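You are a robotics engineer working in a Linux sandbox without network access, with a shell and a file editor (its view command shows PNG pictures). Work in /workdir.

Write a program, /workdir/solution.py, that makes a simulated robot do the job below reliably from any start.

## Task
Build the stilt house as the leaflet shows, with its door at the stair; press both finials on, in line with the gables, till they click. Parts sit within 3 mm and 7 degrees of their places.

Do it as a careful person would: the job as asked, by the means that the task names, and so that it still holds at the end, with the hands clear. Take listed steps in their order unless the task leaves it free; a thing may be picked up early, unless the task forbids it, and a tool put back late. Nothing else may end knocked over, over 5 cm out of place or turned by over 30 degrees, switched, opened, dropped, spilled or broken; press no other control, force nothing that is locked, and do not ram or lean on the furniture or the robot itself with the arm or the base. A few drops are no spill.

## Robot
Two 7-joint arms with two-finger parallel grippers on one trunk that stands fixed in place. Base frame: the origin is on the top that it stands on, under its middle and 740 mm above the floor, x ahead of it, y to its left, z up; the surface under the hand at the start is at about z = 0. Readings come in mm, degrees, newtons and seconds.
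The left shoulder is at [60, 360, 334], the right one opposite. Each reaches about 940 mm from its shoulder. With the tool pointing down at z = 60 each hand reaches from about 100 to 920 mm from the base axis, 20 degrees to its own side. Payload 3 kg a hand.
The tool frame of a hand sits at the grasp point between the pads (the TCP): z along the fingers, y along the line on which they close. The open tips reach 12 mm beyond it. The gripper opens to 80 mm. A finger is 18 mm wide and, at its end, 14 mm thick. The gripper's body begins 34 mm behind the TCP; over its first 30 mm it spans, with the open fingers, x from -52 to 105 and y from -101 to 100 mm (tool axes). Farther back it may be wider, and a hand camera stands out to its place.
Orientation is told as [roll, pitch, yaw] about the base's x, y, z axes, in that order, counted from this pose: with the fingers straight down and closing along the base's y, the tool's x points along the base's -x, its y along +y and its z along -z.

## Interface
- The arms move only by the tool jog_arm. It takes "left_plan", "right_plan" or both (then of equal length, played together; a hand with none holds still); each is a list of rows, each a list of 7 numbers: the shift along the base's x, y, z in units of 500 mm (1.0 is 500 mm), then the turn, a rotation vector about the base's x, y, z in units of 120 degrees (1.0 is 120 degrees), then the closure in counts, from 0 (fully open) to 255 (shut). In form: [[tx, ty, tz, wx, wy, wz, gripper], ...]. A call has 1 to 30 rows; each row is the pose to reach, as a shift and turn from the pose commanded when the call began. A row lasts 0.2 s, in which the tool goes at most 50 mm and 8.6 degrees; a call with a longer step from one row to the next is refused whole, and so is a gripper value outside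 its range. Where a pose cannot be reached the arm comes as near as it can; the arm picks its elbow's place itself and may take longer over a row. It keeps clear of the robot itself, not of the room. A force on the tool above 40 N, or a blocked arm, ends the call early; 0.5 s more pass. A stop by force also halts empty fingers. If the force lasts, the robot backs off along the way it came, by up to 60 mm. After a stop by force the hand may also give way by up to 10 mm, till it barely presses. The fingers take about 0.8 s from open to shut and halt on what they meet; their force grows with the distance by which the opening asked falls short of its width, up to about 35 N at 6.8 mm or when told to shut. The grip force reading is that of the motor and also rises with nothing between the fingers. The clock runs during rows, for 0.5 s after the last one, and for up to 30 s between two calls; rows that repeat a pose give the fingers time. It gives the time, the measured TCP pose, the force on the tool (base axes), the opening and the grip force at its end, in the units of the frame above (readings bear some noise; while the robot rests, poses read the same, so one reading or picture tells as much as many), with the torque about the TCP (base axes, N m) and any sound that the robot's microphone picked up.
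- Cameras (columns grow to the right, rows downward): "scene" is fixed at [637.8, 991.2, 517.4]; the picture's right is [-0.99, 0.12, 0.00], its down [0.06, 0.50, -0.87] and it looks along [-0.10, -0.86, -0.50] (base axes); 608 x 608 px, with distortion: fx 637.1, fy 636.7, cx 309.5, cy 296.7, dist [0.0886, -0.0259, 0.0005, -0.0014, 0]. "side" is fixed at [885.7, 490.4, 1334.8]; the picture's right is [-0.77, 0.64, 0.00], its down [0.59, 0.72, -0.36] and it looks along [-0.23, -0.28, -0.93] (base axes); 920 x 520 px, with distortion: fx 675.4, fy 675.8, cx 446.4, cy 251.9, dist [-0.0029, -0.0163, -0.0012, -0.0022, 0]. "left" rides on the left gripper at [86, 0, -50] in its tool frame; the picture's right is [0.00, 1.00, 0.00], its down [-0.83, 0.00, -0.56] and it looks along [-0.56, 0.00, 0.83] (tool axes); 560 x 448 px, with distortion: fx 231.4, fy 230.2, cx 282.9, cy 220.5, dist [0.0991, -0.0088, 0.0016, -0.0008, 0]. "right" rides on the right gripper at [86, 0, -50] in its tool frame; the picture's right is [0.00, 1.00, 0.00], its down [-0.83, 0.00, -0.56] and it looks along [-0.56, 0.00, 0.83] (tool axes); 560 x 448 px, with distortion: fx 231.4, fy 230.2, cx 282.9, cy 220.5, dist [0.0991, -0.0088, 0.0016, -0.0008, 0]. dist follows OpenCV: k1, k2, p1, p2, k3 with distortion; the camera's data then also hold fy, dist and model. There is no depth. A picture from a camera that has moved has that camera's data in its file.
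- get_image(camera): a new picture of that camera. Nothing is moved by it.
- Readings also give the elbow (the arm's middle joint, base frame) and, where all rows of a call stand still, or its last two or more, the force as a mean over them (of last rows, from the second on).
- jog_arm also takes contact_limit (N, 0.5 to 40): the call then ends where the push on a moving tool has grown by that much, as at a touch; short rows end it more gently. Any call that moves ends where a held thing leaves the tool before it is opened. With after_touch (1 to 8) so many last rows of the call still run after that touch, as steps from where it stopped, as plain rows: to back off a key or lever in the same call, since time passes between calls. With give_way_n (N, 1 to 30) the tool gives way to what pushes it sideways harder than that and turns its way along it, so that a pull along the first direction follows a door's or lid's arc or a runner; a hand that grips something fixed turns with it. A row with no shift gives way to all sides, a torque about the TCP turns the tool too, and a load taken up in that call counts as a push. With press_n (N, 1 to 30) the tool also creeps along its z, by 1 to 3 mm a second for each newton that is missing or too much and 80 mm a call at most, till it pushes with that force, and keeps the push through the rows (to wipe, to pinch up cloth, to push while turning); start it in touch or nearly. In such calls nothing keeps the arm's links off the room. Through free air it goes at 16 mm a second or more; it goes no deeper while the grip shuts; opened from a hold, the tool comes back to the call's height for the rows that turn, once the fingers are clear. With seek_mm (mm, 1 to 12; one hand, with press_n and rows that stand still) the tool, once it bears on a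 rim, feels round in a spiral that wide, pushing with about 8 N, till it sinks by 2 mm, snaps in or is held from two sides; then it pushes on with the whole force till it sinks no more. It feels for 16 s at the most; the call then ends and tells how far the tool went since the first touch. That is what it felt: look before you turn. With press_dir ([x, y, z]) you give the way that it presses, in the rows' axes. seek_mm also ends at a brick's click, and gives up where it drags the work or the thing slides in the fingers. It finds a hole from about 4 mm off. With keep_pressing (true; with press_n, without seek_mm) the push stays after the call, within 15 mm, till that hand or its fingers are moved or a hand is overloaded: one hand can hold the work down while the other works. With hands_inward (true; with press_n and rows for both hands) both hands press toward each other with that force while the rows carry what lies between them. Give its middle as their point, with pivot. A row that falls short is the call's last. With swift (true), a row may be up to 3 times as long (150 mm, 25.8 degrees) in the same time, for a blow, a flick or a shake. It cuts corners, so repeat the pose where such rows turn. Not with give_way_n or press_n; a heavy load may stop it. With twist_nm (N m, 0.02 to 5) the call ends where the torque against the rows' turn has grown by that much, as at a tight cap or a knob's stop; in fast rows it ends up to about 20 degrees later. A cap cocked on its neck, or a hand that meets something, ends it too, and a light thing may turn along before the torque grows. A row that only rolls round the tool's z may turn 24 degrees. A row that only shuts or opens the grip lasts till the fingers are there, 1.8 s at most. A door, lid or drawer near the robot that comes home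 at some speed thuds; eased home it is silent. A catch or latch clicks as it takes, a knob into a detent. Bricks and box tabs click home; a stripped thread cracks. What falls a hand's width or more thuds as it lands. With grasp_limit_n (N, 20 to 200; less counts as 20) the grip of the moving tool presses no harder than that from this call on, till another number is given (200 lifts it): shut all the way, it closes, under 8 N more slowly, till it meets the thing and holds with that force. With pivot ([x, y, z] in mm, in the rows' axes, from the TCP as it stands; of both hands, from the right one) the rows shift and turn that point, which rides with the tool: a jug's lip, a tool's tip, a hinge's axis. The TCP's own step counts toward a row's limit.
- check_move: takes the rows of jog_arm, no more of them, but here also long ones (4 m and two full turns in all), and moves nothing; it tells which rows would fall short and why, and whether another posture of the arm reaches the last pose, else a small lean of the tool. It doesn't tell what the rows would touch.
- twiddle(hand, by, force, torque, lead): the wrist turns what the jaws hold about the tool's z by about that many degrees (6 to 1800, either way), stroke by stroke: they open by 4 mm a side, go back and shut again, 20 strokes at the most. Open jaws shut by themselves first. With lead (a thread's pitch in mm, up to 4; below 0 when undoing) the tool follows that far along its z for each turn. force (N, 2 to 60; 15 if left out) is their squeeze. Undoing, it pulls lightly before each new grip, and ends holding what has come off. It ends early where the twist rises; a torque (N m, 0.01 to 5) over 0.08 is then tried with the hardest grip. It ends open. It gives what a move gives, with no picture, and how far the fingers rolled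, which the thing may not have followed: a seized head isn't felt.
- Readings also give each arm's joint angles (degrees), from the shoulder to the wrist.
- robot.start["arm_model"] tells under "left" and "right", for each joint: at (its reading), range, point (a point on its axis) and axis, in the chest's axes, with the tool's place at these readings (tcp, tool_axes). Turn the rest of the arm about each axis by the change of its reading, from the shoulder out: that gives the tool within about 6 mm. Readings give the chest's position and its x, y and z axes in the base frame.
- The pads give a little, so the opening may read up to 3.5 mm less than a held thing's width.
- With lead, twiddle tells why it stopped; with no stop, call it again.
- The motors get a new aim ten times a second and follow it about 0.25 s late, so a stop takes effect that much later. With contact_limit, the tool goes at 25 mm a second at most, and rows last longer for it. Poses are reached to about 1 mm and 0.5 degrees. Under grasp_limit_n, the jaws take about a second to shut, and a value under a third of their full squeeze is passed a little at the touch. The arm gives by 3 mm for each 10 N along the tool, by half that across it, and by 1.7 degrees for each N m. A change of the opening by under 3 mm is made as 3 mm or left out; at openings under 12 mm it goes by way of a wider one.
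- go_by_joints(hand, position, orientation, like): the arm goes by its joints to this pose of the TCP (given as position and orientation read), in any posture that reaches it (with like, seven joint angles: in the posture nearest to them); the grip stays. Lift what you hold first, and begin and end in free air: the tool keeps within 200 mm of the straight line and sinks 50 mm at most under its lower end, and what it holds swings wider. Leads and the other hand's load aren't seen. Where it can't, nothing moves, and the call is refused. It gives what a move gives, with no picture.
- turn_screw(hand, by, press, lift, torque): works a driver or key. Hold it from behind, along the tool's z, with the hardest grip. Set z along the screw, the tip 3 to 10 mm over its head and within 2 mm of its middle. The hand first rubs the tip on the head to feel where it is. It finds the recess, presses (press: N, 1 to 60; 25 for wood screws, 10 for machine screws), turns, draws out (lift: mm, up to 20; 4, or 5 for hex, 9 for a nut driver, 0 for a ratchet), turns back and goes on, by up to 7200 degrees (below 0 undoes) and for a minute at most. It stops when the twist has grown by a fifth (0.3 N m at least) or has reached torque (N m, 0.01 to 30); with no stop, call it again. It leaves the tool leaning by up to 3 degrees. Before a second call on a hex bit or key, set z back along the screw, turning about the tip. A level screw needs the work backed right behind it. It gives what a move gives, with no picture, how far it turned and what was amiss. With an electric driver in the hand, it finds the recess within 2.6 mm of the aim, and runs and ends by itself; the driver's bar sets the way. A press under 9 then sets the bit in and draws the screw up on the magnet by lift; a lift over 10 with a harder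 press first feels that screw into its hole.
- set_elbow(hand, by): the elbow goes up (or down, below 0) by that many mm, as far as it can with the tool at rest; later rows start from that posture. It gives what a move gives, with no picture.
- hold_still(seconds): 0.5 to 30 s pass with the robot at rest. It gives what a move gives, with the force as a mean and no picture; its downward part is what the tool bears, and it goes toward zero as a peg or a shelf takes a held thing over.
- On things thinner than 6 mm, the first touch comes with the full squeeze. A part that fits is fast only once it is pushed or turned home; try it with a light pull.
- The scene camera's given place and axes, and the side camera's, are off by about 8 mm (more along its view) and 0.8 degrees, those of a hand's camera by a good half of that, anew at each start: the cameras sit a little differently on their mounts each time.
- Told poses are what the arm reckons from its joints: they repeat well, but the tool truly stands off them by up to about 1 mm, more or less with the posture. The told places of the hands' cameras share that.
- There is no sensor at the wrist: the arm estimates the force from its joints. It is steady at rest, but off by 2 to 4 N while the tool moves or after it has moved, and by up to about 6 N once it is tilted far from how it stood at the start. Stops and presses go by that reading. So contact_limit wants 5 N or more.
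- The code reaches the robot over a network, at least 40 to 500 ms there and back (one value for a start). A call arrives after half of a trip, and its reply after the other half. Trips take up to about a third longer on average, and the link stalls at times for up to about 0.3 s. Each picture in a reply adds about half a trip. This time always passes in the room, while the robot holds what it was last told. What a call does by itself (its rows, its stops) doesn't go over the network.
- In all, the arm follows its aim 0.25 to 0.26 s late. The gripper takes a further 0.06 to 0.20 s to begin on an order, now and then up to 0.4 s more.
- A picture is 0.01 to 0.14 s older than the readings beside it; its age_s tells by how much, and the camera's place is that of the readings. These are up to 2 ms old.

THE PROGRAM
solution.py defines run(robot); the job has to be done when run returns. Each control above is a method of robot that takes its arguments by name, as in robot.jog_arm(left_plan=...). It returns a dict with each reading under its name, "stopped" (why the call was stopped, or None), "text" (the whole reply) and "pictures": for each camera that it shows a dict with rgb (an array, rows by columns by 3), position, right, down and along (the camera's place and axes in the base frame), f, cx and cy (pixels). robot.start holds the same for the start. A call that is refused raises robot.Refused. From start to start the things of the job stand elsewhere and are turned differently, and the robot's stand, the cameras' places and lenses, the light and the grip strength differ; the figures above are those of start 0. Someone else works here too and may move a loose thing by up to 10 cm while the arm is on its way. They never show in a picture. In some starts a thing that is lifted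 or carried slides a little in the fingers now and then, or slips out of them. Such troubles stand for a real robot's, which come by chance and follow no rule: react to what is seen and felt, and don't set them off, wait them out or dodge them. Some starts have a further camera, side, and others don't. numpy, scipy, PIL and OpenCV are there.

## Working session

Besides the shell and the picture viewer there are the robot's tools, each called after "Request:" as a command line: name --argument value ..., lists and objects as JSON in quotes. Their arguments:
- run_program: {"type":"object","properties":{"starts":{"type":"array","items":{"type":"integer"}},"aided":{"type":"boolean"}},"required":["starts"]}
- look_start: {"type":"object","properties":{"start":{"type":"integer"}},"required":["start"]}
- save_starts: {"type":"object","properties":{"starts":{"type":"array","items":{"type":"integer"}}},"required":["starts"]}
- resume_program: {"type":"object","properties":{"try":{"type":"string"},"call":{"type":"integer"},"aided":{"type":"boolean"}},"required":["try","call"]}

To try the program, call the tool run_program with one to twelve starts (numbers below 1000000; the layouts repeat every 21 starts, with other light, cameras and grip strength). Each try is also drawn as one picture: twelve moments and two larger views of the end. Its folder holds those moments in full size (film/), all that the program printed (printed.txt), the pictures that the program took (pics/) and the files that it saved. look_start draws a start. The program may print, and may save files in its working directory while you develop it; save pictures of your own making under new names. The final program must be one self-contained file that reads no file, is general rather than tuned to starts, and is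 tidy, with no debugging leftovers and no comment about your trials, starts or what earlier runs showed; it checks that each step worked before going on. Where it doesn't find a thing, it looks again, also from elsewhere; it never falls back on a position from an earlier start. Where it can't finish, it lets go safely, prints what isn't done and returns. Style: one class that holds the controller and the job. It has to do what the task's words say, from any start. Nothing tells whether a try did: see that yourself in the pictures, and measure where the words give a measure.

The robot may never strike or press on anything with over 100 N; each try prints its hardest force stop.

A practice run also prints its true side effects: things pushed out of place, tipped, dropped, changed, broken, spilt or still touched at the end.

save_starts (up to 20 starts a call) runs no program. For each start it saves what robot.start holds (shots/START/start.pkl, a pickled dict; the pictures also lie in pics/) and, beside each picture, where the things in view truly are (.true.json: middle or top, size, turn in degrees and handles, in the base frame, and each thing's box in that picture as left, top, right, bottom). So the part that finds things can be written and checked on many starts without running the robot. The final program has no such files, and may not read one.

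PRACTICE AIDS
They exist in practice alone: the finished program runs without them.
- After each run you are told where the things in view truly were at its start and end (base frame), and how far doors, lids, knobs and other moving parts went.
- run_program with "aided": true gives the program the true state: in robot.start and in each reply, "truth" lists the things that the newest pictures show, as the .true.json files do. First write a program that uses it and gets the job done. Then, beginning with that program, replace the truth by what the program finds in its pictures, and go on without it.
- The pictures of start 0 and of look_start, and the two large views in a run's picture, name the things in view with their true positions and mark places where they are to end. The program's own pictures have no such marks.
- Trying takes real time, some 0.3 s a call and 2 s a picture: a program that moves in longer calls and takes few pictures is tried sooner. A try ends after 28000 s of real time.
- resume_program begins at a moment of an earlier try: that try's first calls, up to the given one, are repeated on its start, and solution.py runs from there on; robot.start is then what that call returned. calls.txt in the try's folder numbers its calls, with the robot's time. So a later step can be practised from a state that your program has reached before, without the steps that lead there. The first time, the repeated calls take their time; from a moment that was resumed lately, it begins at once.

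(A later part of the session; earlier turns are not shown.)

View /workdir/v/a.png

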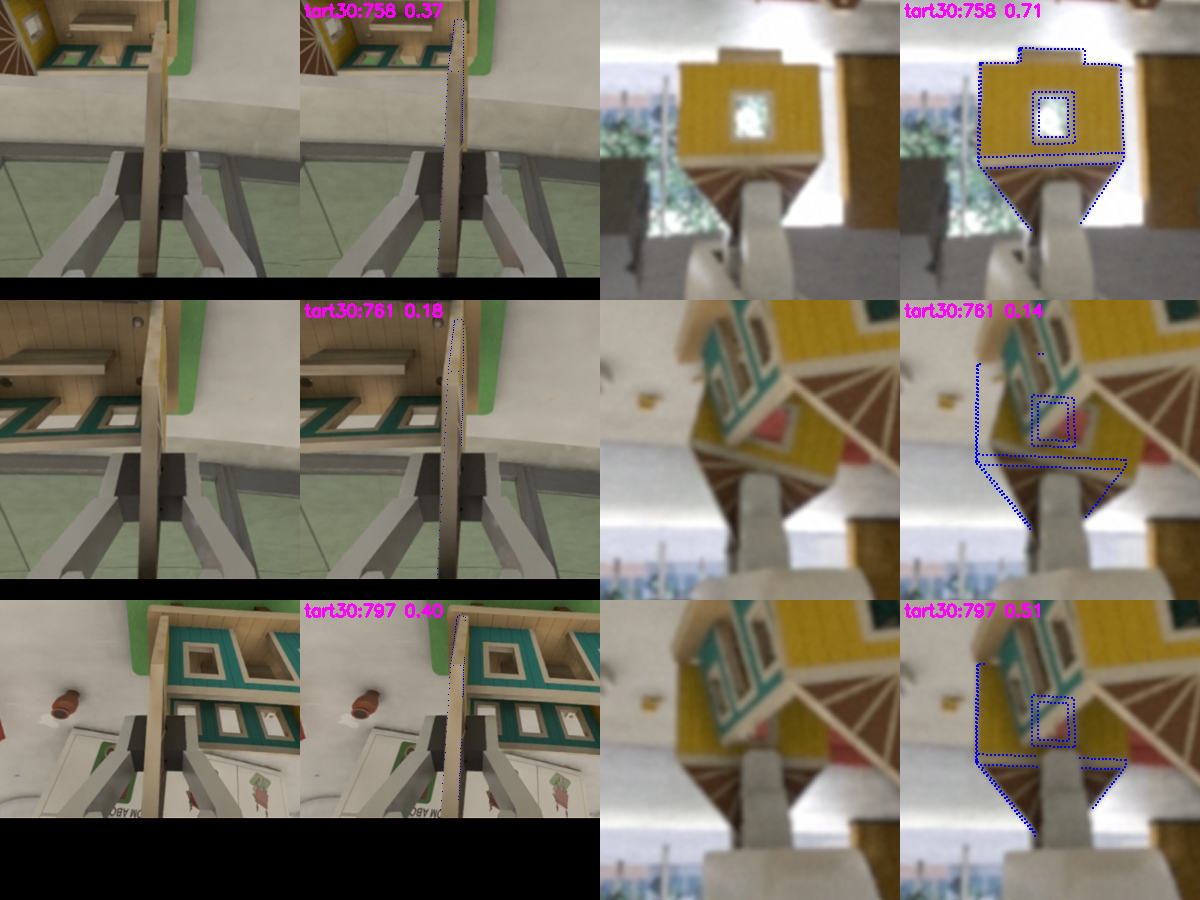

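```bash
cd /workdir; sed -n 5,14p runs/029_start30/log.txt | cut -c1-170;  sed -n 38,72p runs/029_start30/log.txt | cut -c1-170; grep -c "slid too far" runs/02[79]_*/log.txt | grep -v ":0"; grep -h "not felt" runs/02[5-9]_*/log.txt | sort | uniq -c;  grep -h "Trying" runs/02[79]_*/log.txt | sed 's/the [a-z]* wall/the wall/' | sort | uniq -c | sort -rn
```

```text
 [41] confirm m0.74 [ 0.4 -0.4 -0.1] [0.  0.  0.5]
   [48] jog_arm stopped=None heard: thud
DROP injected at call 49 [592. -85. 170.]
 [49] MISS stilt by lose m0.74 at [592.6 -86.  155.2] held
Trying again: the stilt has left the fingers.
   find level=True 0.00 None
   find level=False 0.65 (array([ 583., -188.,   14.]), [0.11, -0.95, -0.3])
  [57] best place stilt m0.65 views 3 [ 582.7 -187.7   13.7] [0.11, -0.95, -0.3]
  [63] best place stilt m0.70 views 5 [ 582.8 -187.6   14.4] [0.1, -0.94, -0.33]
  check wind 0.51/1390 door 0.50/1689 gabl 0.57/920 gabl 0.41/883 stil 0.39/510 stil 0.43/499 stil 0.51/307
== stilt 3 @call 126 t=239
 plan right c23 w12 lean 9/9 open 28/28
 [132] confirm m0.75 [-0.2  0.1  0.1] [-0.  -0.  -0.1]
 [137] load m0.80/0.82 s2 [-1.4  0.2 -1.2] [-0.3  1.4  0.1] base None vis [85]
 [137] hand over right w12 > w12
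 [145] load m0.49/0.46 s22 [ 10.8  -0.4 -17.9] [-1.1 15.1 -0.2] base None vis [62, 78]
Trying again: the stilt has slid too far in the fingers.
== stilt 3 @call 145 t=288
 [145] hand over right w12 > w12
 [151] load m0.45/0.27 s0 [-0.1 -0.1  0.4] [-0.  -0.6 -0.1] base None vis [87, 79]
 [158] load m0.32/0.22 s0 [-0.2  0.5 -0.5] [-0.2 -0.1 -0.2] base None vis [100, 98]
 [165] load m0.46/0.53 s26 [  4.1   0.2 -24.2] [  0.4 -15.8   0.6] base [-0.1  1.1 -0.3] [0.  0.  0.1] vis [81, 105]
Trying again: the stilt has slid too far in the fingers.
== stilt 3 @call 165 t=333
 [167] load m0.66/0.52 s0 [0.3 0.2 0.4] [-0.   0.4 -0. ] base None vis [77]
 lower -0.4 F [-0.6 -0.2  0.6] off [ 0.4  0.3 -0.3]
 put down [598.1 435.9  15.4]
 [171] MISS stilt by lose m0.52 at [570.  420.   30.1] 
Trying again: the stilt had to be laid down as it hung.
   find level=True 0.26 (array([568., 428.,  30.]), [-0.84, -0.34, 0.41])
   find level=False 0.77 (array([570., 420.,   6.]), [-0.87, -0.5, -0.02])
  [178] best place stilt m0.77 views 3 [570.3 419.7   6. ] [-0.87, -0.5, -0.02]
  [184] best place stilt m0.73 views 5 [570.6 420.1   5.9] [-0.87, -0.5, -0.01]
  check roof 0.73/1273 floo 0.77/2408 fini 0.63/586 fini 0.61/546 stai 0.55/1126
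== stilt 3 @call 184 t=371
 plan left c18 w12 lean 1/1 open 28/28
 [187] confirm m0.74 [0.  0.8 0.2] [0. 0. 0.]
 [192] load m0.64/0.61 s1 [ 0.1 -0.1  0.8] [-0.1  1.1  0.7] base None vis [109]
 [192] hand over left w12 > w12
 [198] load m0.56/0.54 s1 [ 0.7 -1.  -0.3] [-0.1  0.4  0.7] base None vis [92, 134]
 [205] load m0.48/0.71 s1 [ 0.5  0.2 -1.2] [-0.2 -0.2  0.8] base None vis [121, 113]
 [211] load m0.70/0.67 s4 [ 1.  -0.5 -1.6] [-0.2 -1.2 -1.1] base [ 0.3 -0.4  0.4] [-0.  -0.1  0.1] vis [134, 64]
 [214] load m0.59/0.62 s1 [ 0.4 -0.   0.1] [-0.   0.7 -0.1] base [ 0.1 -0.   0.1] [-0.  -0.   0.1] vis [134, 60]
 lower 0.3 F [-1.8 -1.9  3.7] off [0.2 0.2 0.3]
 [220] seat m0.66 [-0.4  0.   0.3] [ 0.1  0.3 -0.2]
runs/027_start106/log.txt:1
runs/027_start118/log.txt:1
runs/029_start30/log.txt:2
      1 Not done, since the gable is not felt where it was seen. Not in place: gable, jar, stair, roof, finial, finial.
     15 Trying again: the gable is not felt where it was seen.
     20 Trying again: the wall has left the fingers.
     19 Trying again: the wall had to be drawn out.
     15 Trying again: the gable is not felt where it was seen.
     13 Trying again: the gable has left the fingers.
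      8 Trying again: the floor has left the fingers.
      6 Trying again: there is no room for the gable.
      6 Trying again: the stilt has left the fingers.
      6 Trying again: the gable had to be drawn out.
      4 Trying again: the wall is not where it was.
      4 Trying again: the finial has left the fingers.
      3 Trying again: the gable does not go in.
      3 Trying again: the gable cannot be gripped.
      2 Trying again: the stilt has slid too far in the fingers.
      2 Trying again: the stair has left the fingers.
      2 Trying again: the roof has left the fingers.
      2 Trying again: the jar has left the fingers.
      2 Trying again: the finial is not where it was.
      1 Trying again: the wall is not seen in its seat.
      1 Trying again: the wall cannot be gripped.
      1 Trying again: the stilt is not where it was.
      1 Trying again: the stilt had to be laid down as it hung.
      1 Trying again: the stair is not where it was.
      1 Trying again: the stair has slid too far in the fingers.
      1 Trying again: the gable has slid too far in the fingers.
```

```bash
cd /workdir/dev; cat ed.py; python - <<'E'
from rp import *
import collections
b=from_cp('/workdir/runs/029_start27/cp_330.pkl')
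def bite(shape,tool,width):
    x,y,z=b.carry(inv(tool),shape.cloud.T).T
    d=np.minimum(9-abs(x),12-z)
    return min(d[s*y>width/2-1].max(initial=0) for s in (-1,1))
for k in ('stilt','floor','window wall','door wall','gable','jar','stair','roof','finial'):
    D=collections.defaultdict(list)
    for g in b.grasps(b.shapes[k]): D[g.width].append(bite(b.shapes[k],g.tool,g.width))
    for w,v in D.items(): print(k,w,len(v),np.histogram(v,[0,1,2,3,4,5,6,99])[0])
E
```

```text
def sub(f,a,b):
    import glob
    f=glob.glob(f'/workdir/src/{f}*')[0] if '/' not in f else f
    s=open(f).read(); assert s.count(a)==1,(f,a,s.count(a)); open(f,'w').write(s.replace(a,b))
def method(f,name,new):
    """replaces a whole method (or deletes it)"""
    import glob,re
    f=glob.glob(f'/workdir/src/{f}*')[0]; s=open(f).read()
    m=re.search(r'(    @staticmethod\n)?    def '+name+r'\(.*?(?=\n    (def |@|# ---)|\n\ndef |\Z)',s,re.S); assert m,name
    new=new.strip('\n'); open(f,'w').write(s[:m.start()]+(new+'\n'+s[m.end():] if new else s[m.end()+1:]))
stilt 12 1924 [   0    0   32   64   64   64 1700]
stilt 71 144 [ 0  0  0  0 72  0 72]
floor 6 96 [ 0  0  0  0  0  0 96]
window wall 5 168 [  0   0   0   0   0   0 168]
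window wall 58 416 [  0   0   8  24  96  96 192]
window wall 50 512 [ 24  60  88 100 120  64  56]
door wall 5 165 [  0   0   0   0   0   0 165]
door wall 58 416 [  0   0   8  24  96  96 192]
door wall 50 336 [24 60 84 88 72  8  0]
door wall 11 48 [ 0  0  4 12 24  8  0]
gable 5 168 [  0   0   0   0   0   0 168]
gable 36 144 [80 24 24  8  8  0  0]
jar 29 1728 [   0    0    0    0    0    0 1728]
jar 33 72 [ 0  0  0  0  0  0 72]
stair 32 267 [  0   0   0   0   0   0 267]
stair 54 114 [  0   2   0   0   0   4 108]
stair 57 102 [  0   0   0   0   0   0 102]
roof 16 84 [ 0  0  0  0  0  0 84]
roof 4 128 [  0   0   0   0   0   0 128]
finial 16 1088 [   0    2   10   14   20   24 1018]
finial 34.3 240 [48 24 24 24 24  0 96]
finial 37.8 336 [16  8 40 92 48 52 80]
finial 19.3 220 [ 10   8  12  16  22  30 122]
```

```bash
cd /workdir/dev; python - <<'E'
from ed import *
sub('p8','''                    if all(self.box_gap(self.hand_boxes(width + slack), tool, [part], 3) > gap
                           for slack, gap in ((6, 1.8), (1, 0.3))):
                        cost = (3 * offset[0] - offset[2] + 0.3 * norm(np.subtract(point, first))
                                + 2 * abs(width - usual) + sum(surcharge))
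''','''                    bite = self.bite(shape, tool, width)
                    if bite > 2.4 and all(self.box_gap(self.hand_boxes(width + slack), tool, [part], 3) > gap
                                          for slack, gap in ((6, 1.8), (1, 0.3))):
                        cost = (3 * offset[0] - offset[2] + 0.3 * norm(np.subtract(point, first))
                                + 2 * abs(width - usual) + 15 * max(0, 4.5 - bite) + sum(surcharge))
''')
sub('p8','''    def grasps(self, shape):
''','''    def bite(self, shape, tool, width):
        """How far a part reaches onto the pads from their rims, on the worse of its sides."""
        x, y, z = self.carry(inv(tool), shape.cloud.T).T
        depths = np.minimum(9 - abs(x), 12 - z)
        return min(depths[side * y > width / 2 - 1].max(initial=0) for side in (-1, 1))

    def grasps(self, shape):
''')
method('p8','beyond_table','''
    def from_edge(self, spots):
        """How far spots lie within the part of the table that the things first stood on."""
        return np.minimum(spots - self.table[0], self.table[1] - spots).min(axis=-1)
''')
sub('p8','spots = spots[self.beyond_table(spots) < 15]','spots = spots[self.from_edge(spots) > norm(thing.shape.half[:2]) + 20]')
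sub('p90','''        self.table = ConvexHull([self.middle(thing)[:2] for thing in parts]).equations
''','''        corners = np.vstack([self.carry(thing.pose, thing.shape.corners)[:, :2] for thing in self.things])
        self.table = corners.min(axis=0), corners.max(axis=0)
''')
method('p8','presses','''
    def presses(self, thing):
        """Arms and tool poses with room to set shut fingers on top of a part; the handiest first."""
        things, middle, found = self.standing(thing), self.middle(thing), []
        turns = np.array([self.spun(yaw) @ self.pose(turn=(0, lean, 0)) @ self.TOOL_DOWN
                          for yaw in range(0, 360, 20) for lean in (0, 20, -20, 40, -40, 60)])
        tips = 12 * turns[:, :3, 2] - 9.5 * np.sign(turns[:, 2:3, 0].round(3)) * turns[:, :3, 0]
        for offset in np.mgrid[-60:61:12, -60:61:12].reshape(2, -1).T:
            spot = middle[:2] + offset
            shares = self.free_share(middle + (0, 0, 1e4), self.on_plane(self.oval(*spot, 5, 6), 0), [thing])
            if shares.max() < 1:
                tools = turns.copy()
                tools[:, :3, 3] = (*spot, 1e4 * (1 - shares.min())) - tips
                found += [(cost + 2 * norm(offset), arm, tool) for arm in self.arms.values()
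                          for cost, tool in zip(self.awkwardness(arm, tools, 65), tools) if cost < np.inf]
        return ((arm, tool) for _, arm, tool in sorted(found, key=lambda each: each[0])
                if all(self.hand_gap(self.over(tool, height), 0, things, 6) > 3 for height in (0, 12, 30, 60)))
''')
method('p8','slides','''
    def slides(self, thing):
        """Poses to which a part is free to slide and where it can be gripped; the handiest first.

        It may slide off the board or a rack, but not onto one.
        """
        things, flat, goals = self.standing(thing), self.laid_flat(thing), []
        ledges = [each for each in things if each.kind in ("board", *self.RACKS)]
        below = [each for each in ledges if self.overlap(thing, self.raised(thing.pose, -3), [each]) > 3]
        checks = [(self.raised(thing.pose, 4), things), (self.raised(flat, 3), self.without(ledges, below))]
        allowed = [self.overlap(thing, *check) for check in checks]
        margin = min(30, self.from_edge(self.middle(thing)[:2]) - 1)
        for heading in range(0, 360, 15):
            for length in range(5, 211, 5):
                shift = length * self.spun(heading)[:3, 0]
                overlaps = [self.overlap(thing, self.moved(pose, shift), others) for pose, others in checks]
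                if np.greater(overlaps, allowed).any() or self.from_edge((self.middle(thing) + shift)[:2]) < margin:
                    break
                if length % 30 == 0:
                    aloft = self.overlap(thing, self.moved(flat, shift + (0, 0, 1)), things) > 0
                    goal = self.moved(thing.pose if aloft else flat, shift)
                    with self.supposing([thing], goal):
                        if plan := self.plan_move(thing, [goal]):
                            goals.append((plan.cost + 0.4 * length + 80 * aloft, goal))
        return [goal for _, goal in sorted(goals, key=lambda each: each[0])]
''')
method('p8','plan_drag','''
    def plan_drag(self, thing):
        """A way to slide a part to where it can be gripped, with shut fingers pressed on it; or None."""
        presses, things, known = list(itertools.islice(self.presses(thing), 300)), self.standing(thing), {}
        for goal in self.slides(thing)[:15] if presses else []:
            shift = self.carry(goal, thing.shape.middle) - self.middle(thing)
            for k, (arm, tool) in enumerate(presses):
                poses = self.line(tool, self.moved(tool, shift * (1, 1, 0)), 10) + [self.moved(tool, shift)]
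                if all(self.hand_gap(pose, 0, things, 6) > 3 for pose in poses):
                    grasp = Record(tool=inv(thing.pose) @ tool, width=0)
                    start = self.once(known, k, self.access, arm, thing, thing.pose, grasp, 0)
                    end = start and self.access(arm, thing, self.moved(thing.pose, shift), grasp, 0)
                    if end and self.keeps_to(start.low, [end.low]):
                        return Record(arm=arm, grasp=grasp, pick=start, place=end, cost=0)
        return None
''')
sub('p91','''        strokes = int(norm(shift) / 55) + 1
        for _ in range(strokes if norm((arm.tool - tool)[:, 3]) < 8 else 0):
            if not self.glide(arm, self.moved(arm.tool, shift / strokes), 3, press_n=4, press_dir=[0, 0, -1]):
                break
''','''        strokes = int(norm(shift) / 46) + 1
        for _ in range(strokes if norm((arm.tool - tool)[:, 3]) < 8 else 0):
            stroke = [arm.tool] * 4 + self.line(arm.tool, self.moved(arm.tool, shift / strokes), 3)
            if not self.jog(arm, stroke, press_n=6, press_dir=[0, 0, -1]):
                break
''')
sub('p91','''        self.glide(arm, high, 5)
        self.jog(arm, [high] + self.line(high, self.raised(tool, -0.8), 1.5), contact_limit=8)
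''','''        if self.glide(arm, high, 5, contact_limit=12):
            self.jog(arm, [high] + self.line(high, self.raised(tool, -0.8), 1.5), contact_limit=8)
''')
sub('p91','''        """Holds a part just over its seat and measures both there. Returns the stances for going in."""
        access = self.way_in(arm.load, self.home(seat) @ twin)
        for _ in range(3):
            self.glide(arm, self.raised(access.low.tool, seat.entry + 7), 15)
''','''        """Holds a part just over its seat and measures both there. Returns the stances for going in.

        A gable comes down a little farther out, so that it passes the ends of the walls.
        """
        access = self.way_in(arm.load, self.home(seat) @ twin)
        outward = (seat.kind == "gable") * self.unit((self.home(seat) - seat.base.pose)[:2, 3])
        for _ in range(3):
            self.glide(arm, self.moved(access.low.tool, (*4 * outward, seat.entry + 7)), 15, contact_limit=12)
''')
sub('/workdir/dev/logs.py',"wrap('glide', lambda s, r, c, arm, *a, **k: k.get('press_n') and print('  stroke', r, arm.tool[:3, 3], arm.force))\n","")
sub('/workdir/dev/harness.py',"s.table = st.get('table');","s.table = table_of(s, st);")
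sub('/workdir/dev/harness.py',"def restore(robot, path):","""def table_of(s, st):
    if isinstance(st.get('table'), tuple): return st['table']
    E = st['table']; P = np.mgrid[0:900:5, -700:900:5].reshape(2, -1).T; P = P[(P @ E[:, :2].T + E[:, 2]).max(1) < 0]
    P = np.vstack([P] + [s.carry(t.pose, t.shape.corners)[:, :2] for t in s.things if not t.astray]); return P.min(0), np.minimum(P.max(0), (750, 900))
def restore(robot, path):""")
sub('/workdir/dev/rp.py',"b.table=st['table'];","b.table=table_of(b,st);")
sub('/workdir/dev/rp.py',"def from_cp(path):","""def table_of(s, st):
    if isinstance(st.get('table'), tuple): return st['table']
    E = st['table']; P = np.mgrid[0:900:5, -700:900:5].reshape(2, -1).T; P = P[(P @ E[:, :2].T + E[:, 2]).max(1) < 0]
    P = np.vstack([P] + [s.carry(t.pose, t.shape.corners)[:, :2] for t in s.things if not t.astray]); return P.min(0), np.minimum(P.max(0), (750, 900))
def from_cp(path):""")
sub('/workdir/dev/t5.py',"len(b.presses(th))","len(list(itertools.islice(b.presses(th),300)))")
E
grep -n "table" fake.py off.py ../src/*.py | grep -v '"""\|#' | cut -c1-160; cat off.py | head -20; grep -n "def free_share" -A22 ../src/p5_views.py
```

```text
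fake.py:15:    b.table=ConvexHull([b.middle(t)[:2] for t in b.things if t.kind!='leaflet']).equations
../src/p0_head.py:62:        self.board = self.table = None
../src/p2_shapes.py:23:        spots = painted[np.argsort(ranks, kind="stable")]
../src/p6_search.py:161:    def on_table(places):
../src/p6_search.py:192:        poses = poses[self.on_table(places) & (not near or norm(places[:, :2] - near[0][:2], axis=1) < near[1])]
../src/p8_plan.py:180:        return np.minimum(spots - self.table[0], self.table[1] - spots).min(axis=-1)
../src/p90_stock.py:119:        self.table = corners.min(axis=0), corners.max(axis=0)
../src/p90_stock.py:126:        It may be where it was, in a seat close by, shifted on the table, or fallen over.
"""offline harness"""
import sys,glob,pickle,time,numpy as np,cv2
sys.path.insert(0,'/workdir/dev')
from mos import mosaic
from types import SimpleNamespace as NS
from numpy.linalg import inv,norm
np.set_printoptions(precision=2,suppress=True,linewidth=200)
def build():
    src=''.join(open(f).read() for f in sorted(glob.glob(__import__('os').environ.get('SRC','/workdir/src')+'/p*.py')))
    open('/tmp/sol_off.py','w').write(src)
    g={'__name__':'sol'}; exec(compile(src,'/tmp/sol_off.py','exec'),g); return g['StiltHouseBuilder']
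B=build()
KIND={'garden board':'board','house floor':'floor','tiled stair':'stair','model jar':'jar','house roof':'roof','crossed finial':'finial'}
def true_thing(b,t):
    k=KIND.get(t['name'],t['name']); c=np.array(t['centre'],float); T=b.spun(t['yaw'])
    if k=='finial': T=T@b.pose(turn=(0,90,0))
    if k=='leaflet': T=T@b.spun(-90)
    sh=b.shapes[k]; T[:3,3]=c-T[:3,:3]@sh.middle
    if k in('board','floor','stair','jar','roof','leaflet'): T[2,3]=0
    return b.make_thing(k,T)
96:    def free_share(self, origin, points, things):
97-        """The share of each way from the origin to a point at which it first enters a thing."""
98-        free = np.full(len(points), np.inf)
99-        for thing in things:
100-            ball = np.append(self.middle(thing), thing.shape.radius)
101-            near = self.ball_entry(ball[None], origin, points) < 1
102-            near |= norm(ball[:3] - origin) < ball[3]
103-            if near.any():
104-                entry = self.solid_entry(thing.pose, thing.shape.planes, origin, points[near])
105-                free[near] = np.minimum(free[near], entry)
106-        return free
107-
108-    def middle(self, thing):
109-        return self.carry(thing.pose, thing.shape.middle)
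110-
111-    def travelled(self, thing, start):
112-        """How far any corner of a thing is from where it was at an earlier pose."""
113-        return norm(self.carry(thing.pose, thing.shape.corners) - self.carry(start, thing.shape.corners), axis=1).max()
114-
115-    def lowest(self, thing):
116-        return self.carry(thing.pose, thing.shape.corners)[:, 2].min()
117-
118-    # ------------------------------------------------------------------ laying shapes over edges
```

```bash
cd /workdir/dev; sed -i "s/b.table=ConvexHull.*/P=np.vstack([b.carry(t.pose,t.shape.corners)[:,:2] for t in b.things]); b.table=P.min(0),P.max(0)/" fake.py; cat ff.sh; cat > t11.py <<'E'
"""first action for all fallen states of some runs"""
from rp import *
import os
np.set_printoptions(precision=0,suppress=True)
part,parts=int(sys.argv[1]),int(sys.argv[2]); cps=[]
for pat in sys.argv[3:]:
  for run in sorted(glob.glob(f'/workdir/runs/{pat}*')):
    last=None
    for l in open(run+'/log.txt'):
        if 'has left the fingers' in l: last=1
        if l.startswith('==') and last and '@call' in l: cps.append(f"{run}/cp_{l.split('@call ')[1].split()[0]}.pkl"); last=None
for cp in cps[part::parts]:
    if not os.path.exists(cp): continue
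    b=from_cp(cp); b.things+=b.missing; b.missing=[]
    if not b.open_seats(): continue
    for th in [t for t in b.things if t.astray and not t.seat and t.kind!='board']:
        seat=next((s for s in b.open_seats() if s.kind==th.kind),None)
        if not seat: continue
        t0=time.time(); goals=b.goals(seat); r='NONE'
        for name,f in (('direct',lambda:b.plan_move(th,goals,dearest=b.FAIR_COST)),('pass',lambda:b.plan_pass(th,goals)),('regrip',lambda:b.plan_regrip(th,goals)),('aside',lambda:b.plan_aside(th,th.pose)),('drag',lambda:b.plan_drag(th))):
            if p:=f():
                q=getattr(p,'first',p); r=f'{name} w{q.grasp.width} c{q.cost:.0f} b{b.bite(th.shape,q.grasp.tool,q.grasp.width):.1f} l{b.lean(q.pick.low.tool,(0,0,-1)):.0f}'
                if name=='drag': r+=f' {(p.place.low.tool-p.pick.low.tool)[:3,3]}'
                break
        print(cp[14:-4].replace('start',''),th.kind[:6],b.middle(th),r,f'{time.time()-t0:.0f}s',flush=True)
E
export OMP_NUM_THREADS=1 OPENBLAS_NUM_THREADS=1; (timeout 560 python t11.py 0 2 029 027 > /tmp/a0.txt 2>&1 & timeout 560 python t11.py 1 2 029 027 > /tmp/a1.txt 2>&1; wait); sort /tmp/a0.txt /tmp/a1.txt | grep -v "direct w[0-9]* c[0-9][0-9]\? " | cut -c1-100
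```

```text
#!/bin/bash
cd /workdir/dev; export OMP_NUM_THREADS=1 OPENBLAS_NUM_THREADS=1
echo ${@:-$(seq 0 20)} | tr ' ' '\n' | timeout 560 xargs -P2 -n1 python fake.py 2>&1 | sort -n
027_105/cp_170 window [ 580. -116.   19.] drag w0 c0 b0.2 l0 [-15. -26.   0.] 7s
027_105/cp_252 window [ 580. -120.   19.] pass w50 c132 b4.7 l20 1s
027_105/cp_274 window [ 558. -139.   19.] pass w50 c162 b4.0 l10 1s
027_105/cp_381 gable [490.  -6.  21.] drag w0 c0 b0.0 l20 [180.  -0. -19.] 5s
027_115/cp_312 stair [536. 513.  29.] direct w32 c148 b8.1 l60 1s
029_21/cp_212 window [ 535. -100.   17.] drag w0 c0 b0.0 l20 [  0. -30.   0.] 5s
029_23/cp_316 gable [462. 203.   3.] drag w0 c0 b0.1 l0 [-26. -15.  -0.] 3s
029_23/cp_530 finial [701. 205.  11.] aside w16 c6 b9.0 l2 11s
029_23/cp_59 stilt [ 694. -171.    6.] direct w12 c144 b5.2 l30 1s
029_24/cp_225 window [585. -21.  30.] NONE 4s
029_24/cp_499 gable [591. -33.  19.] drag w0 c0 b0.2 l0 [-120.    0.    0.] 7s
029_24/cp_656 gable [552.  -5.  18.] pass w36 c169 b2.8 l29 1s
029_25/cp_199 window [465.  73.  18.] pass w50 c129 b4.7 l14 1s
029_25/cp_264 door w [648. -87.  12.] drag w0 c0 b0.6 l0 [ 30.   0. -10.] 2s
029_25/cp_393 gable [ 507. -195.   43.] pass w5 c15 b8.7 l7 1s
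029_26/cp_394 finial [366. 398.   8.] aside w16 c7 b8.7 l1 13s
029_27/cp_232 door w [622. -67.  15.] pass w50 c119 b4.8 l3 1s
029_27/cp_297 gable [673. -65.  10.] drag w0 c0 b0.5 l0 [   0. -120.    0.] 1s
029_28/cp_155 gable [ 504. -195.   43.] pass w5 c15 b8.7 l7 1s
029_28/cp_155 stilt [ 545. -115.   21.] NONE 1s
029_28/cp_199 gable [ 504. -195.   43.] pass w5 c15 b8.7 l7 1s
029_28/cp_199 stilt [ 547. -104.   22.] pass w71 c183 b4.1 l5 2s
029_28/cp_199 window [675.  12.   3.] pass w50 c118 b4.9 l0 1s
029_28/cp_225 gable [ 504. -195.   43.] pass w5 c15 b8.7 l7 1s
029_28/cp_225 stilt [ 504. -109.   21.] pass w71 c196 b4.1 l16 2s
029_28/cp_225 window [675.  12.   3.] pass w50 c118 b4.9 l0 1s
029_28/cp_357 door w [543.  -1.  20.] pass w50 c150 b4.1 l0 2s
029_28/cp_357 gable [ 504. -195.   43.] direct w5 c122 b8.8 l53 0s
029_28/cp_61 stilt [ 545. -115.   21.] NONE 1s
029_29/cp_203 window [483. -16.   7.] pass w50 c140 b3.3 l5 1s
029_29/cp_267 door w [682.  43.  16.] drag w0 c0 b0.9 l0 [  0. -90. -13.] 3s
029_30/cp_348 door w [ 660. -109.    7.] pass w11 c50 b3.3 l7 1s
029_30/cp_513 gable [ 574. -106.   19.] pass w36 c137 b4.1 l0 1s
029_30/cp_63 stilt [ 583. -188.   14.] NONE 1s
029_30/cp_732 gable [ 553. -106.   19.] pass w36 c193 b4.1 l1 1s
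029_31/cp_274 door w [504.  83.  92.] pass w11 c50 b5.4 l37 2s
029_31/cp_346 gable [ 449. -179.   15.] drag w0 c0 b0.0 l0 [90.  0.  0.] 2s
029_31/cp_386 gable [ 447. -178.   15.] pass w36 c144 b2.8 l10 1s
029_31/cp_651 finial [540. 418.   9.] direct w16 c109 b7.4 l19 3s
029_32/cp_359 stair [617. 318.  29.] direct w32 c148 b8.9 l20 1s
```

```bash
cd /workdir/dev; python - <<'E'
from ed import *
sub('/workdir/dev/harness.py',"""    st = pickle.load(open(path, 'rb')); live""","""    now = robot.hold_still(seconds=0.5); sts = [pickle.load(open(f'/workdir/runs/{p}.pkl', 'rb')) for p in path.split()]
    st = min(sts, key=lambda st: sum(norm(a['told'][:3, 3] - now[h + '_position']) for h, a in st['arms'].items())); live""")
sub('/workdir/dev/harness.py',"s.note_readings(robot.hold_still(seconds=0.5))","s.note_readings(now)")
sub('/workdir/dev/logs.py',"def go_on(s): s.things += s.missing; s.missing = []; B.run(s)","""def go_on(s):
    s.things += s.missing; s.missing = []; s.seats = s.make_seats(); s.make_seats = lambda: s.seats
    for _ in range(globals().get('STEPS', 1)):
        seat = s.open_seats()[0]
        while seat in s.open_seats()[:1]: s.work_on(s.open_seats()[0])""")
sub('/workdir/dev/logs.py',"while seat in s.open_seats()[:1]:","while any(x is seat for x in s.open_seats()):")
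E
./build.sh dev "RESUME='029_start21/cp_212 029_start24/cp_499 029_start27/cp_297 029_start29/cp_267 027_start105/cp_381'\nMAIN=go_on\nSTEPS=2"
```

```text
(no output)
```

Request:
resume_program --try "029_start21" --call 212

```text
start 21: the program ran to its end; ended at 880 s after 224 calls; force stops 0; side effects: none; picture: runs/030_start21/film.png
truly, at the start (base frame, mm): garden board middle [557.0, 97.0, 9.0], turned -162.0 degrees; stilt middle [592.0, -245.0, 42.0], turned 90.0 degrees; stilt middle [544.0, -245.0, 42.0], turned 90.0 degrees; stilt middle [496.0, -245.0, 42.0], turned 90.0 degrees; stilt middle [448.0, -245.0, 42.0], turned 90.0 degrees; house floor middle [618.0, 347.0, 18.0], turned 59.0 degrees; window wall middle [558.0, -110.0, 37.0], turned 90.0 degrees; door wall middle [613.0, -110.0, 37.0], turned 90.0 degrees; gable middle [503.0, -110.0, 58.0], turned 90.0 degrees; gable middle [448.0, -110.0, 58.0], turned 90.0 degrees; tiled stair middle [703.0, 481.0, 29.0], turned 53.0 degrees; model jar middle [622.0, 570.0, 17.0], turned -62.0 degrees; house roof middle [447.0, 314.0, 45.0], turned 90.0 degrees; crossed finial middle [426.0, 436.0, 8.0], turned -115.0 degrees; crossed finial middle [316.0, 353.0, 8.0], turned 172.0 degrees; leaflet middle [224.0, 53.0, 133.0], turned 102.0 degrees
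truly, at the end (base frame, mm): garden board middle [557.0, 98.0, 9.0], turned -161.0 degrees; stilt middle [613.0, 70.0, 42.0], turned 109.0 degrees; stilt middle [530.0, 42.0, 42.0], turned 109.0 degrees; stilt middle [599.0, 110.0, 42.0], turned 19.0 degrees; stilt middle [516.0, 82.0, 42.0], turned -161.0 degrees; house floor middle [565.0, 76.0, 84.0], turned 19.0 degrees; window wall middle [577.0, 42.0, 95.0], turned -161.0 degrees; door wall middle [553.0, 109.0, 95.0], turned 19.0 degrees; gable middle [497.0, -110.0, 58.0], turned 90.0 degrees; gable middle [448.0, -110.0, 58.0], turned 90.0 degrees; tiled stair middle [703.0, 481.0, 29.0], turned 53.0 degrees; model jar middle [622.0, 570.0, 17.0], turned -62.0 degrees; house roof middle [447.0, 314.0, 45.0], turned 90.0 degrees; crossed finial middle [426.0, 436.0, 8.0], turned -115.0 degrees; crossed finial middle [316.0, 353.0, 8.0], turned 172.0 degrees; leaflet middle [224.0, 53.0, 133.0], turned 102.0 degrees
Trying again: the window wall had to be drawn out.
Trying again: the window wall had to be drawn out.
Trying again: the window wall had to be drawn out.
END clock 879 cpu 70 real 461 calls 224
MISHAPS [('window wall', 3)] OPEN ['gable', 'gable', 'jar', 'stair', 'roof', 'finial', 'finial']
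```

```bash
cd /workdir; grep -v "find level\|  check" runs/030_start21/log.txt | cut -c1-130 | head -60
```

```text
== window wall 5 @call 3 t=406
 [3] drag window wall from [ 535.  -100.    16.7] by [  0. -30.   0.]
 plan right c0 w0 lean 20/20 open 0/0
 [7] confirm m0.90 [ 0.7 -0.4  1. ] [-0.1  0.1 -0.1]
   [9] jog_arm stopped=stopped in row 20 (right hand): the force on the tool changed by as much as was asked; the commanded pose n
 press 6 F [-2.2  2.2  7.6] [  0.3 -29.6   0.1] 0.0 False
 [11] MISS window wall by lose m0.90 at [ 536.5 -129.5   18.7] 
Trying again: the window wall had to be drawn out.
  [19] best place window wall m0.92 views 3 [ 535.3 -102.8   16.5] [-1.0, 0.0, 0.0]
  [25] best place window wall m0.90 views 5 [ 535.3 -102.8   16.5] [-1.0, 0.0, -0.0]
 [25] MISS floor by check_things m0.80 at [563.6  75.6  85.3] 
  [33] best place floor m0.80 views 3 [563.9  74.9  82.7] [0.0, 0.0, 1.0]
  [38] best place floor m0.82 views 5 [563.8  74.9  82.8] [-0.0, 0.0, 1.0]
== floor 4 @call 38 t=493
 plan left c1 w6 lean 0/1 open 26/22
 [42] confirm m0.86 [-0.3  0.1  0.8] [ 0.1  0.  -0. ]
 [49] load m0.76/0.84 s13 [ 0.3 -0.2 12.3] [ 0.1 -0.   0.5] base [-0.  -0.1 -0.3] [ 0.2  0.1 -0. ] vis [377, 370]
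 [55] load m0.80/0.82 s0 [0.  0.  0.1] [-0. -0. -0.] base [-0. -0. -0.] [0.1 0.1 0. ] vis [377, 354]
 [58] load m0.85/0.85 s0 [0.1 0.  0.1] [-0.   0.1  0. ] base [ 0. -0.  0.] [ 0.1  0.  -0. ] vis [378, 373]
 lower -0.2 F [-1.8  0.4  2.9] off [ 0.6 -0.1 -0.2]
 [64] seat m0.85 [ 0.3 -0.3  0.1] [0.2 0.1 0.1]
== window wall 5 @call 64 t=535
 [64] drag window wall from [ 535.3 -102.8   16.5] by [  0. -30.   0.]
 plan right c0 w0 lean 20/20 open 0/0
 [70] confirm m0.87 [ 0.4 -0.5  1.4] [-0.1  0.1 -0.3]
   [72] jog_arm stopped=stopped in row 20 (right hand): the force on the tool changed by as much as was asked; the commanded pose 
 press 6 F [-1.5  1.8  5.1] [  0.5 -29.1  -0.2] 0.0 False
 [74] MISS window wall by lose m0.87 at [ 536.8 -131.7   18.5] 
Trying again: the window wall had to be drawn out.
  [83] best place window wall m0.92 views 3 [ 535.1 -105.    16.9] [-1.0, 0.01, -0.0]
  [88] best place window wall m0.90 views 5 [ 535.1 -105.1   16.9] [-1.0, 0.01, 0.0]
 [88] MISS board by check_things m0.70 at [555.9  96.9   8.4] 
 [88] MISS floor by check_things m0.86 at [563.6  75.   83.6] 
  [99] best place board m0.62 views 3 [556.5  96.9   8.4] [-0.0, 0.01, 1.0]
  [104] best place board m0.63 views 5 [556.4  96.9   8.3] [-0.0, 0.01, 1.0]
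  [110] best place floor m0.81 views 3 [564.1  74.9  83.1] [-0.0, 0.0, 1.0]
  [115] best place floor m0.82 views 5 [564.   75.   83.1] [-0.0, 0.0, 1.0]
== window wall 5 @call 115 t=651
 [115] drag window wall from [ 535.1 -105.1   16.9] by [  0. -30.   0.]
 plan right c0 w0 lean 20/20 open 0/0
 [118] confirm m0.94 [-0.5 -0.1  0.7] [-0.   0.   0.1]
   [120] jog_arm stopped=stopped in row 20 (right hand): the force on the tool changed by as much as was asked; the commanded pose
 press 6 F [-1.7  0.8  4.6] [  0.3 -29.8   0. ] 0.0 False
 [122] MISS window wall by lose m0.94 at [ 534.9 -134.8   18.3] 
Trying again: the window wall had to be drawn out.
  [131] best place window wall m0.92 views 3 [ 536.3 -112.6   16.5] [-1.0, 0.0, -0.0]
  [136] best place window wall m0.90 views 5 [ 536.3 -112.7   16.6] [-1.0, 0.0, 0.0]
 [136] MISS board by check_things m0.69 at [556.4  96.9   9.7] 
 [136] MISS floor by check_things m0.83 at [564.   75.   83.1] 
  [147] best place board m0.62 views 3 [556.2  97.1   8.5] [-0.0, 0.01, 1.0]
  [152] best place board m0.64 views 5 [556.2  97.    8.3] [-0.0, 0.01, 1.0]
  [158] best place floor m0.81 views 3 [564.  75.  83.] [0.0, 0.0, 1.0]
  [163] best place floor m0.81 views 5 [564.   75.   82.9] [-0.0, 0.0, 1.0]
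== window wall 5 @call 163 t=758
 plan right c172 w50 lean 31/31 open 66/66
 [167] confirm m0.89 [-0.1  0.   0.6] [-0.1  0.  -0.1]
 [172] load m0.52/0.53 s1 [ 0.   0.6 -0.8] [0.  0.4 0. ] base None vis [87]
 [172] hand over right w50 > w5
 [180] load m0.44/0.61 s1 [-0.2 -0.7 -0.9] [0.1 0.1 0.2] base None vis [121, 84]
 [187] load m0.82/0.86 s1 [-0.3  0.   0.6] [ 0.1 -0.2  0.1] base None vis [140, 301]
```

```bash
cd /workdir/dev; python calls.py 030_start21 7 11 | cut -c1-150; python calls.py 030_start21 119 122 | cut -c1-150; python - <<'E'
from rp import *
run,R,SN=records('030_start21')
b=from_cp(run+'/cp_3.pkl'); th=b.candidates(b.open_seats()[0])[0]; p=b.plan_drag(th)
print(b.carry(p.grasp.tool,np.array([(x,y,12) for x in(-9.5,9.5) for y in(-15,15)])))
ims=[];L=[]
for n in (7,16,23,25,134,136):
    for m in range(n,n+4):
        name,kw,rep=R[m]
        if name=='get_image' and str(m) not in L: ims.append(cv2.resize(decode(rep)['pictures'][kw['camera']]['rgb'],None,fx=.9,fy=.9,interpolation=cv2.INTER_AREA)); L.append(str(m)); break
mosaic(ims[:6],'/workdir/v/a.png',cols=3,labels=L[:6])
E
```

```text
7 img right
8 jog_ r 1  t421 [ 542.5 -101.6  163.9] [  0. -20. 180.] F [-1.2  0.5 -1.3] w0.0 g28  
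9 jog_ r 20 {'contact_limit': 6} t428 [ 543.  -100.9   35.7] [   0.  -20. -180.] F [-0.5  0.6 -0.5] w0.0 g29 stopped in row 20 (right hand): the force
10 jog_ r 14 {'press_n': 6, 'press_dir': [0, 0, -1]} t432 [ 543.3 -130.5   35.8] [   0.  -20. -180.] F [-2.2  2.2  7.6] w0.0 g29  
11 jog_ r 11  t435 [ 542.1 -131.1  163.2] [   0.  -20. -180.] F [-1.5 -0.5 -1.3] w0.0 g29  
119 jog_ r 1  t664 [ 530.4 -107.7  164.4] [ 0. 20. 20.] F [-2.4 -2.5 -1.1] w0.0 g29  
120 jog_ r 20 {'contact_limit': 6} t671 [ 530.  -107.5   35.6] [-0. 20. 20.] F [-2.4 -0.6  0.8] w0.0 g29 stopped in row 20 (right hand): the force on 
121 jog_ r 14 {'press_n': 6, 'press_dir': [0, 0, -1]} t675 [ 530.3 -137.3   35.6] [-0. 20. 20.] F [-1.7  0.8  4.6] w0.0 g29  
122 jog_ r 11  t678 [ 529.2 -138.   164. ] [-0. 20. 20.] F [-1.  -0.2 -1.3] w0.0 g28  
[[ 15.07  -8.7   26.91]
 [-14.93  -9.01  26.81]
 [ 15.06  -2.21   9.05]
 [-14.94  -2.51   8.95]]
```

View /workdir/v/a.png

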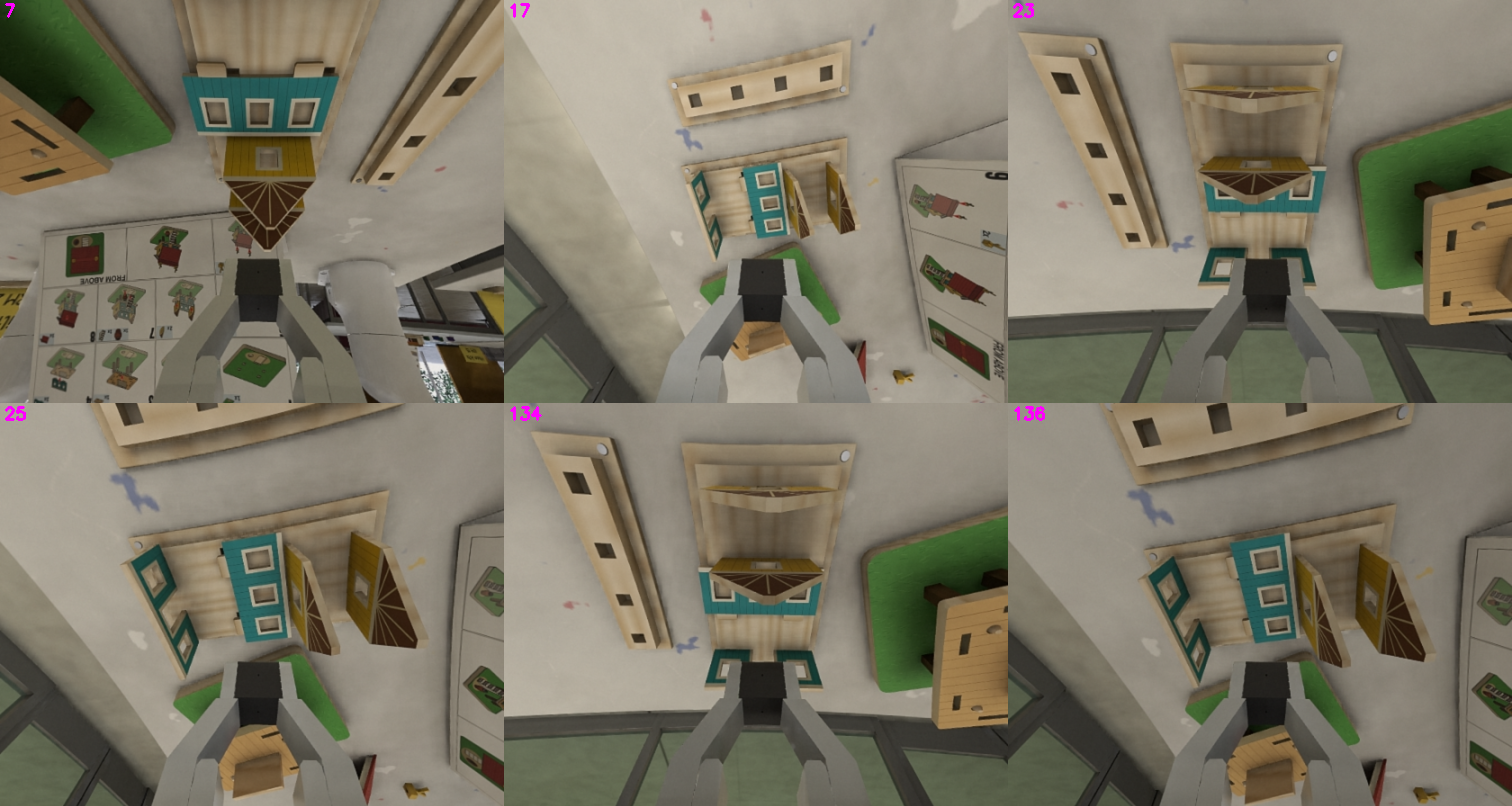

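```bash
cd /workdir; cat > dev/drags.py <<'E'
import glob,re,sys,numpy as np
num=lambda s:np.array([float(x) for x in re.findall(r'-?\d+\.?\d*',s)])
for f in sorted(sum([glob.glob(f'/workdir/runs/{p}*/log.txt') for p in sys.argv[1:]],[])):
    L=open(f).read().split('\n')
    for i,l in enumerate(L):
        if '] drag ' in l:
            a,by=l.split('from')[1].split('by'); a,by=num(a),num(by); lean=L[i+1].split('lean')[1].split()[0]
            bp=[x for x in L[i:i+25] if 'best place' in x][:2]
            if not bp: continue
            e=num(bp[-1].split('views')[1])[1:4]; d=e-a; u=by[:2]/np.linalg.norm(by[:2])
            print(f[14:-8],l.split('drag')[1][:7],a.round(),'lean',lean,L[i+1].split()[1][0],'asked %.0f got %.0f side %.0f'%(np.linalg.norm(by[:2]),d[:2]@u,d[0]*u[1]-d[1]*u[0]),'nz %.2f'%0 if 0 else '')
E
python dev/drags.py 028 029 030 | cut -c1-100
```

```text
028_start105  gable  [490.  -6.  21.] lean 20/20 l asked 60 got 17 side -0 
029_start21  window [ 535. -100.   17.] lean 0/0 r asked 30 got 0 side -0 
029_start21  window [ 535. -100.   17.] lean 0/0 r asked 30 got -2 side -1 
029_start21  window [536. -99.  17.] lean 0/0 r asked 30 got 2 side 1 
029_start21  window [ 535. -100.   17.] lean 0/0 r asked 30 got 0 side -1 
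029_start21  window [ 536. -100.   17.] lean 0/0 r asked 30 got 0 side -1 
029_start21  window [ 537. -101.   17.] lean 0/0 r asked 30 got -0 side -0 
029_start21  window [ 538. -100.   17.] lean 0/0 r asked 30 got -0 side -0 
029_start21  window [ 538. -100.   17.] lean 0/0 r asked 30 got 0 side 0 
029_start21  window [ 537. -101.   17.] lean 0/0 r asked 30 got -0 side 0 
029_start21  window [ 537. -100.   17.] lean 0/0 r asked 30 got 0 side -0 
029_start23  gable  [462. 203.   3.] lean 0/0 l asked 30 got 30 side -1 
029_start24  window [585. -21.  30.] lean 0/0 r asked 60 got 1 side -1 
029_start24  window [584. -22.  29.] lean 0/0 r asked 30 got 0 side 0 
029_start24  window [584. -21.  28.] lean 0/0 r asked 30 got 9 side 1 
029_start24  window [576. -21.  21.] lean 20/20 r asked 30 got 16 side 1 
029_start24  gable  [592. -33.  19.] lean 0/0 r asked 30 got 8 side -0 
029_start24  gable  [587. -40.  20.] lean 0/0 r asked 30 got 21 side -0 
029_start24  gable  [567. -46.  19.] lean 0/0 r asked 30 got 20 side 3 
029_start24  gable  [551. -33.  19.] lean 0/0 r asked 30 got 28 side 0 
029_start25  door w [648. -87.  12.] lean 0/0 r asked 30 got 2 side -0 
029_start25  door w [650. -87.  12.] lean 0/0 r asked 30 got 6 side 2 
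029_start28  stilt  [ 545. -115.   21.] lean 0/0 r asked 60 got 11 side 2 
029_start29  door w [682.  43.  16.] lean 0/0 l asked 30 got 19 side -2 
029_start29  door w [679.  24.  14.] lean 0/0 r asked 30 got 21 side -0 
029_start29  door w [680.   3.  13.] lean 0/0 r asked 30 got 17 side -3 
029_start30  gable  [ 574. -106.   19.] lean 0/0 r asked 30 got 25 side 0 
030_start21  window [ 535. -100.   17.] lean 20/20 r asked 30 got 3 side -0 
030_start21  window [ 535. -103.   16.] lean 20/20 r asked 30 got 2 side 0 
030_start21  window [ 535. -105.   17.] lean 20/20 r asked 30 got 8 side -1 
```

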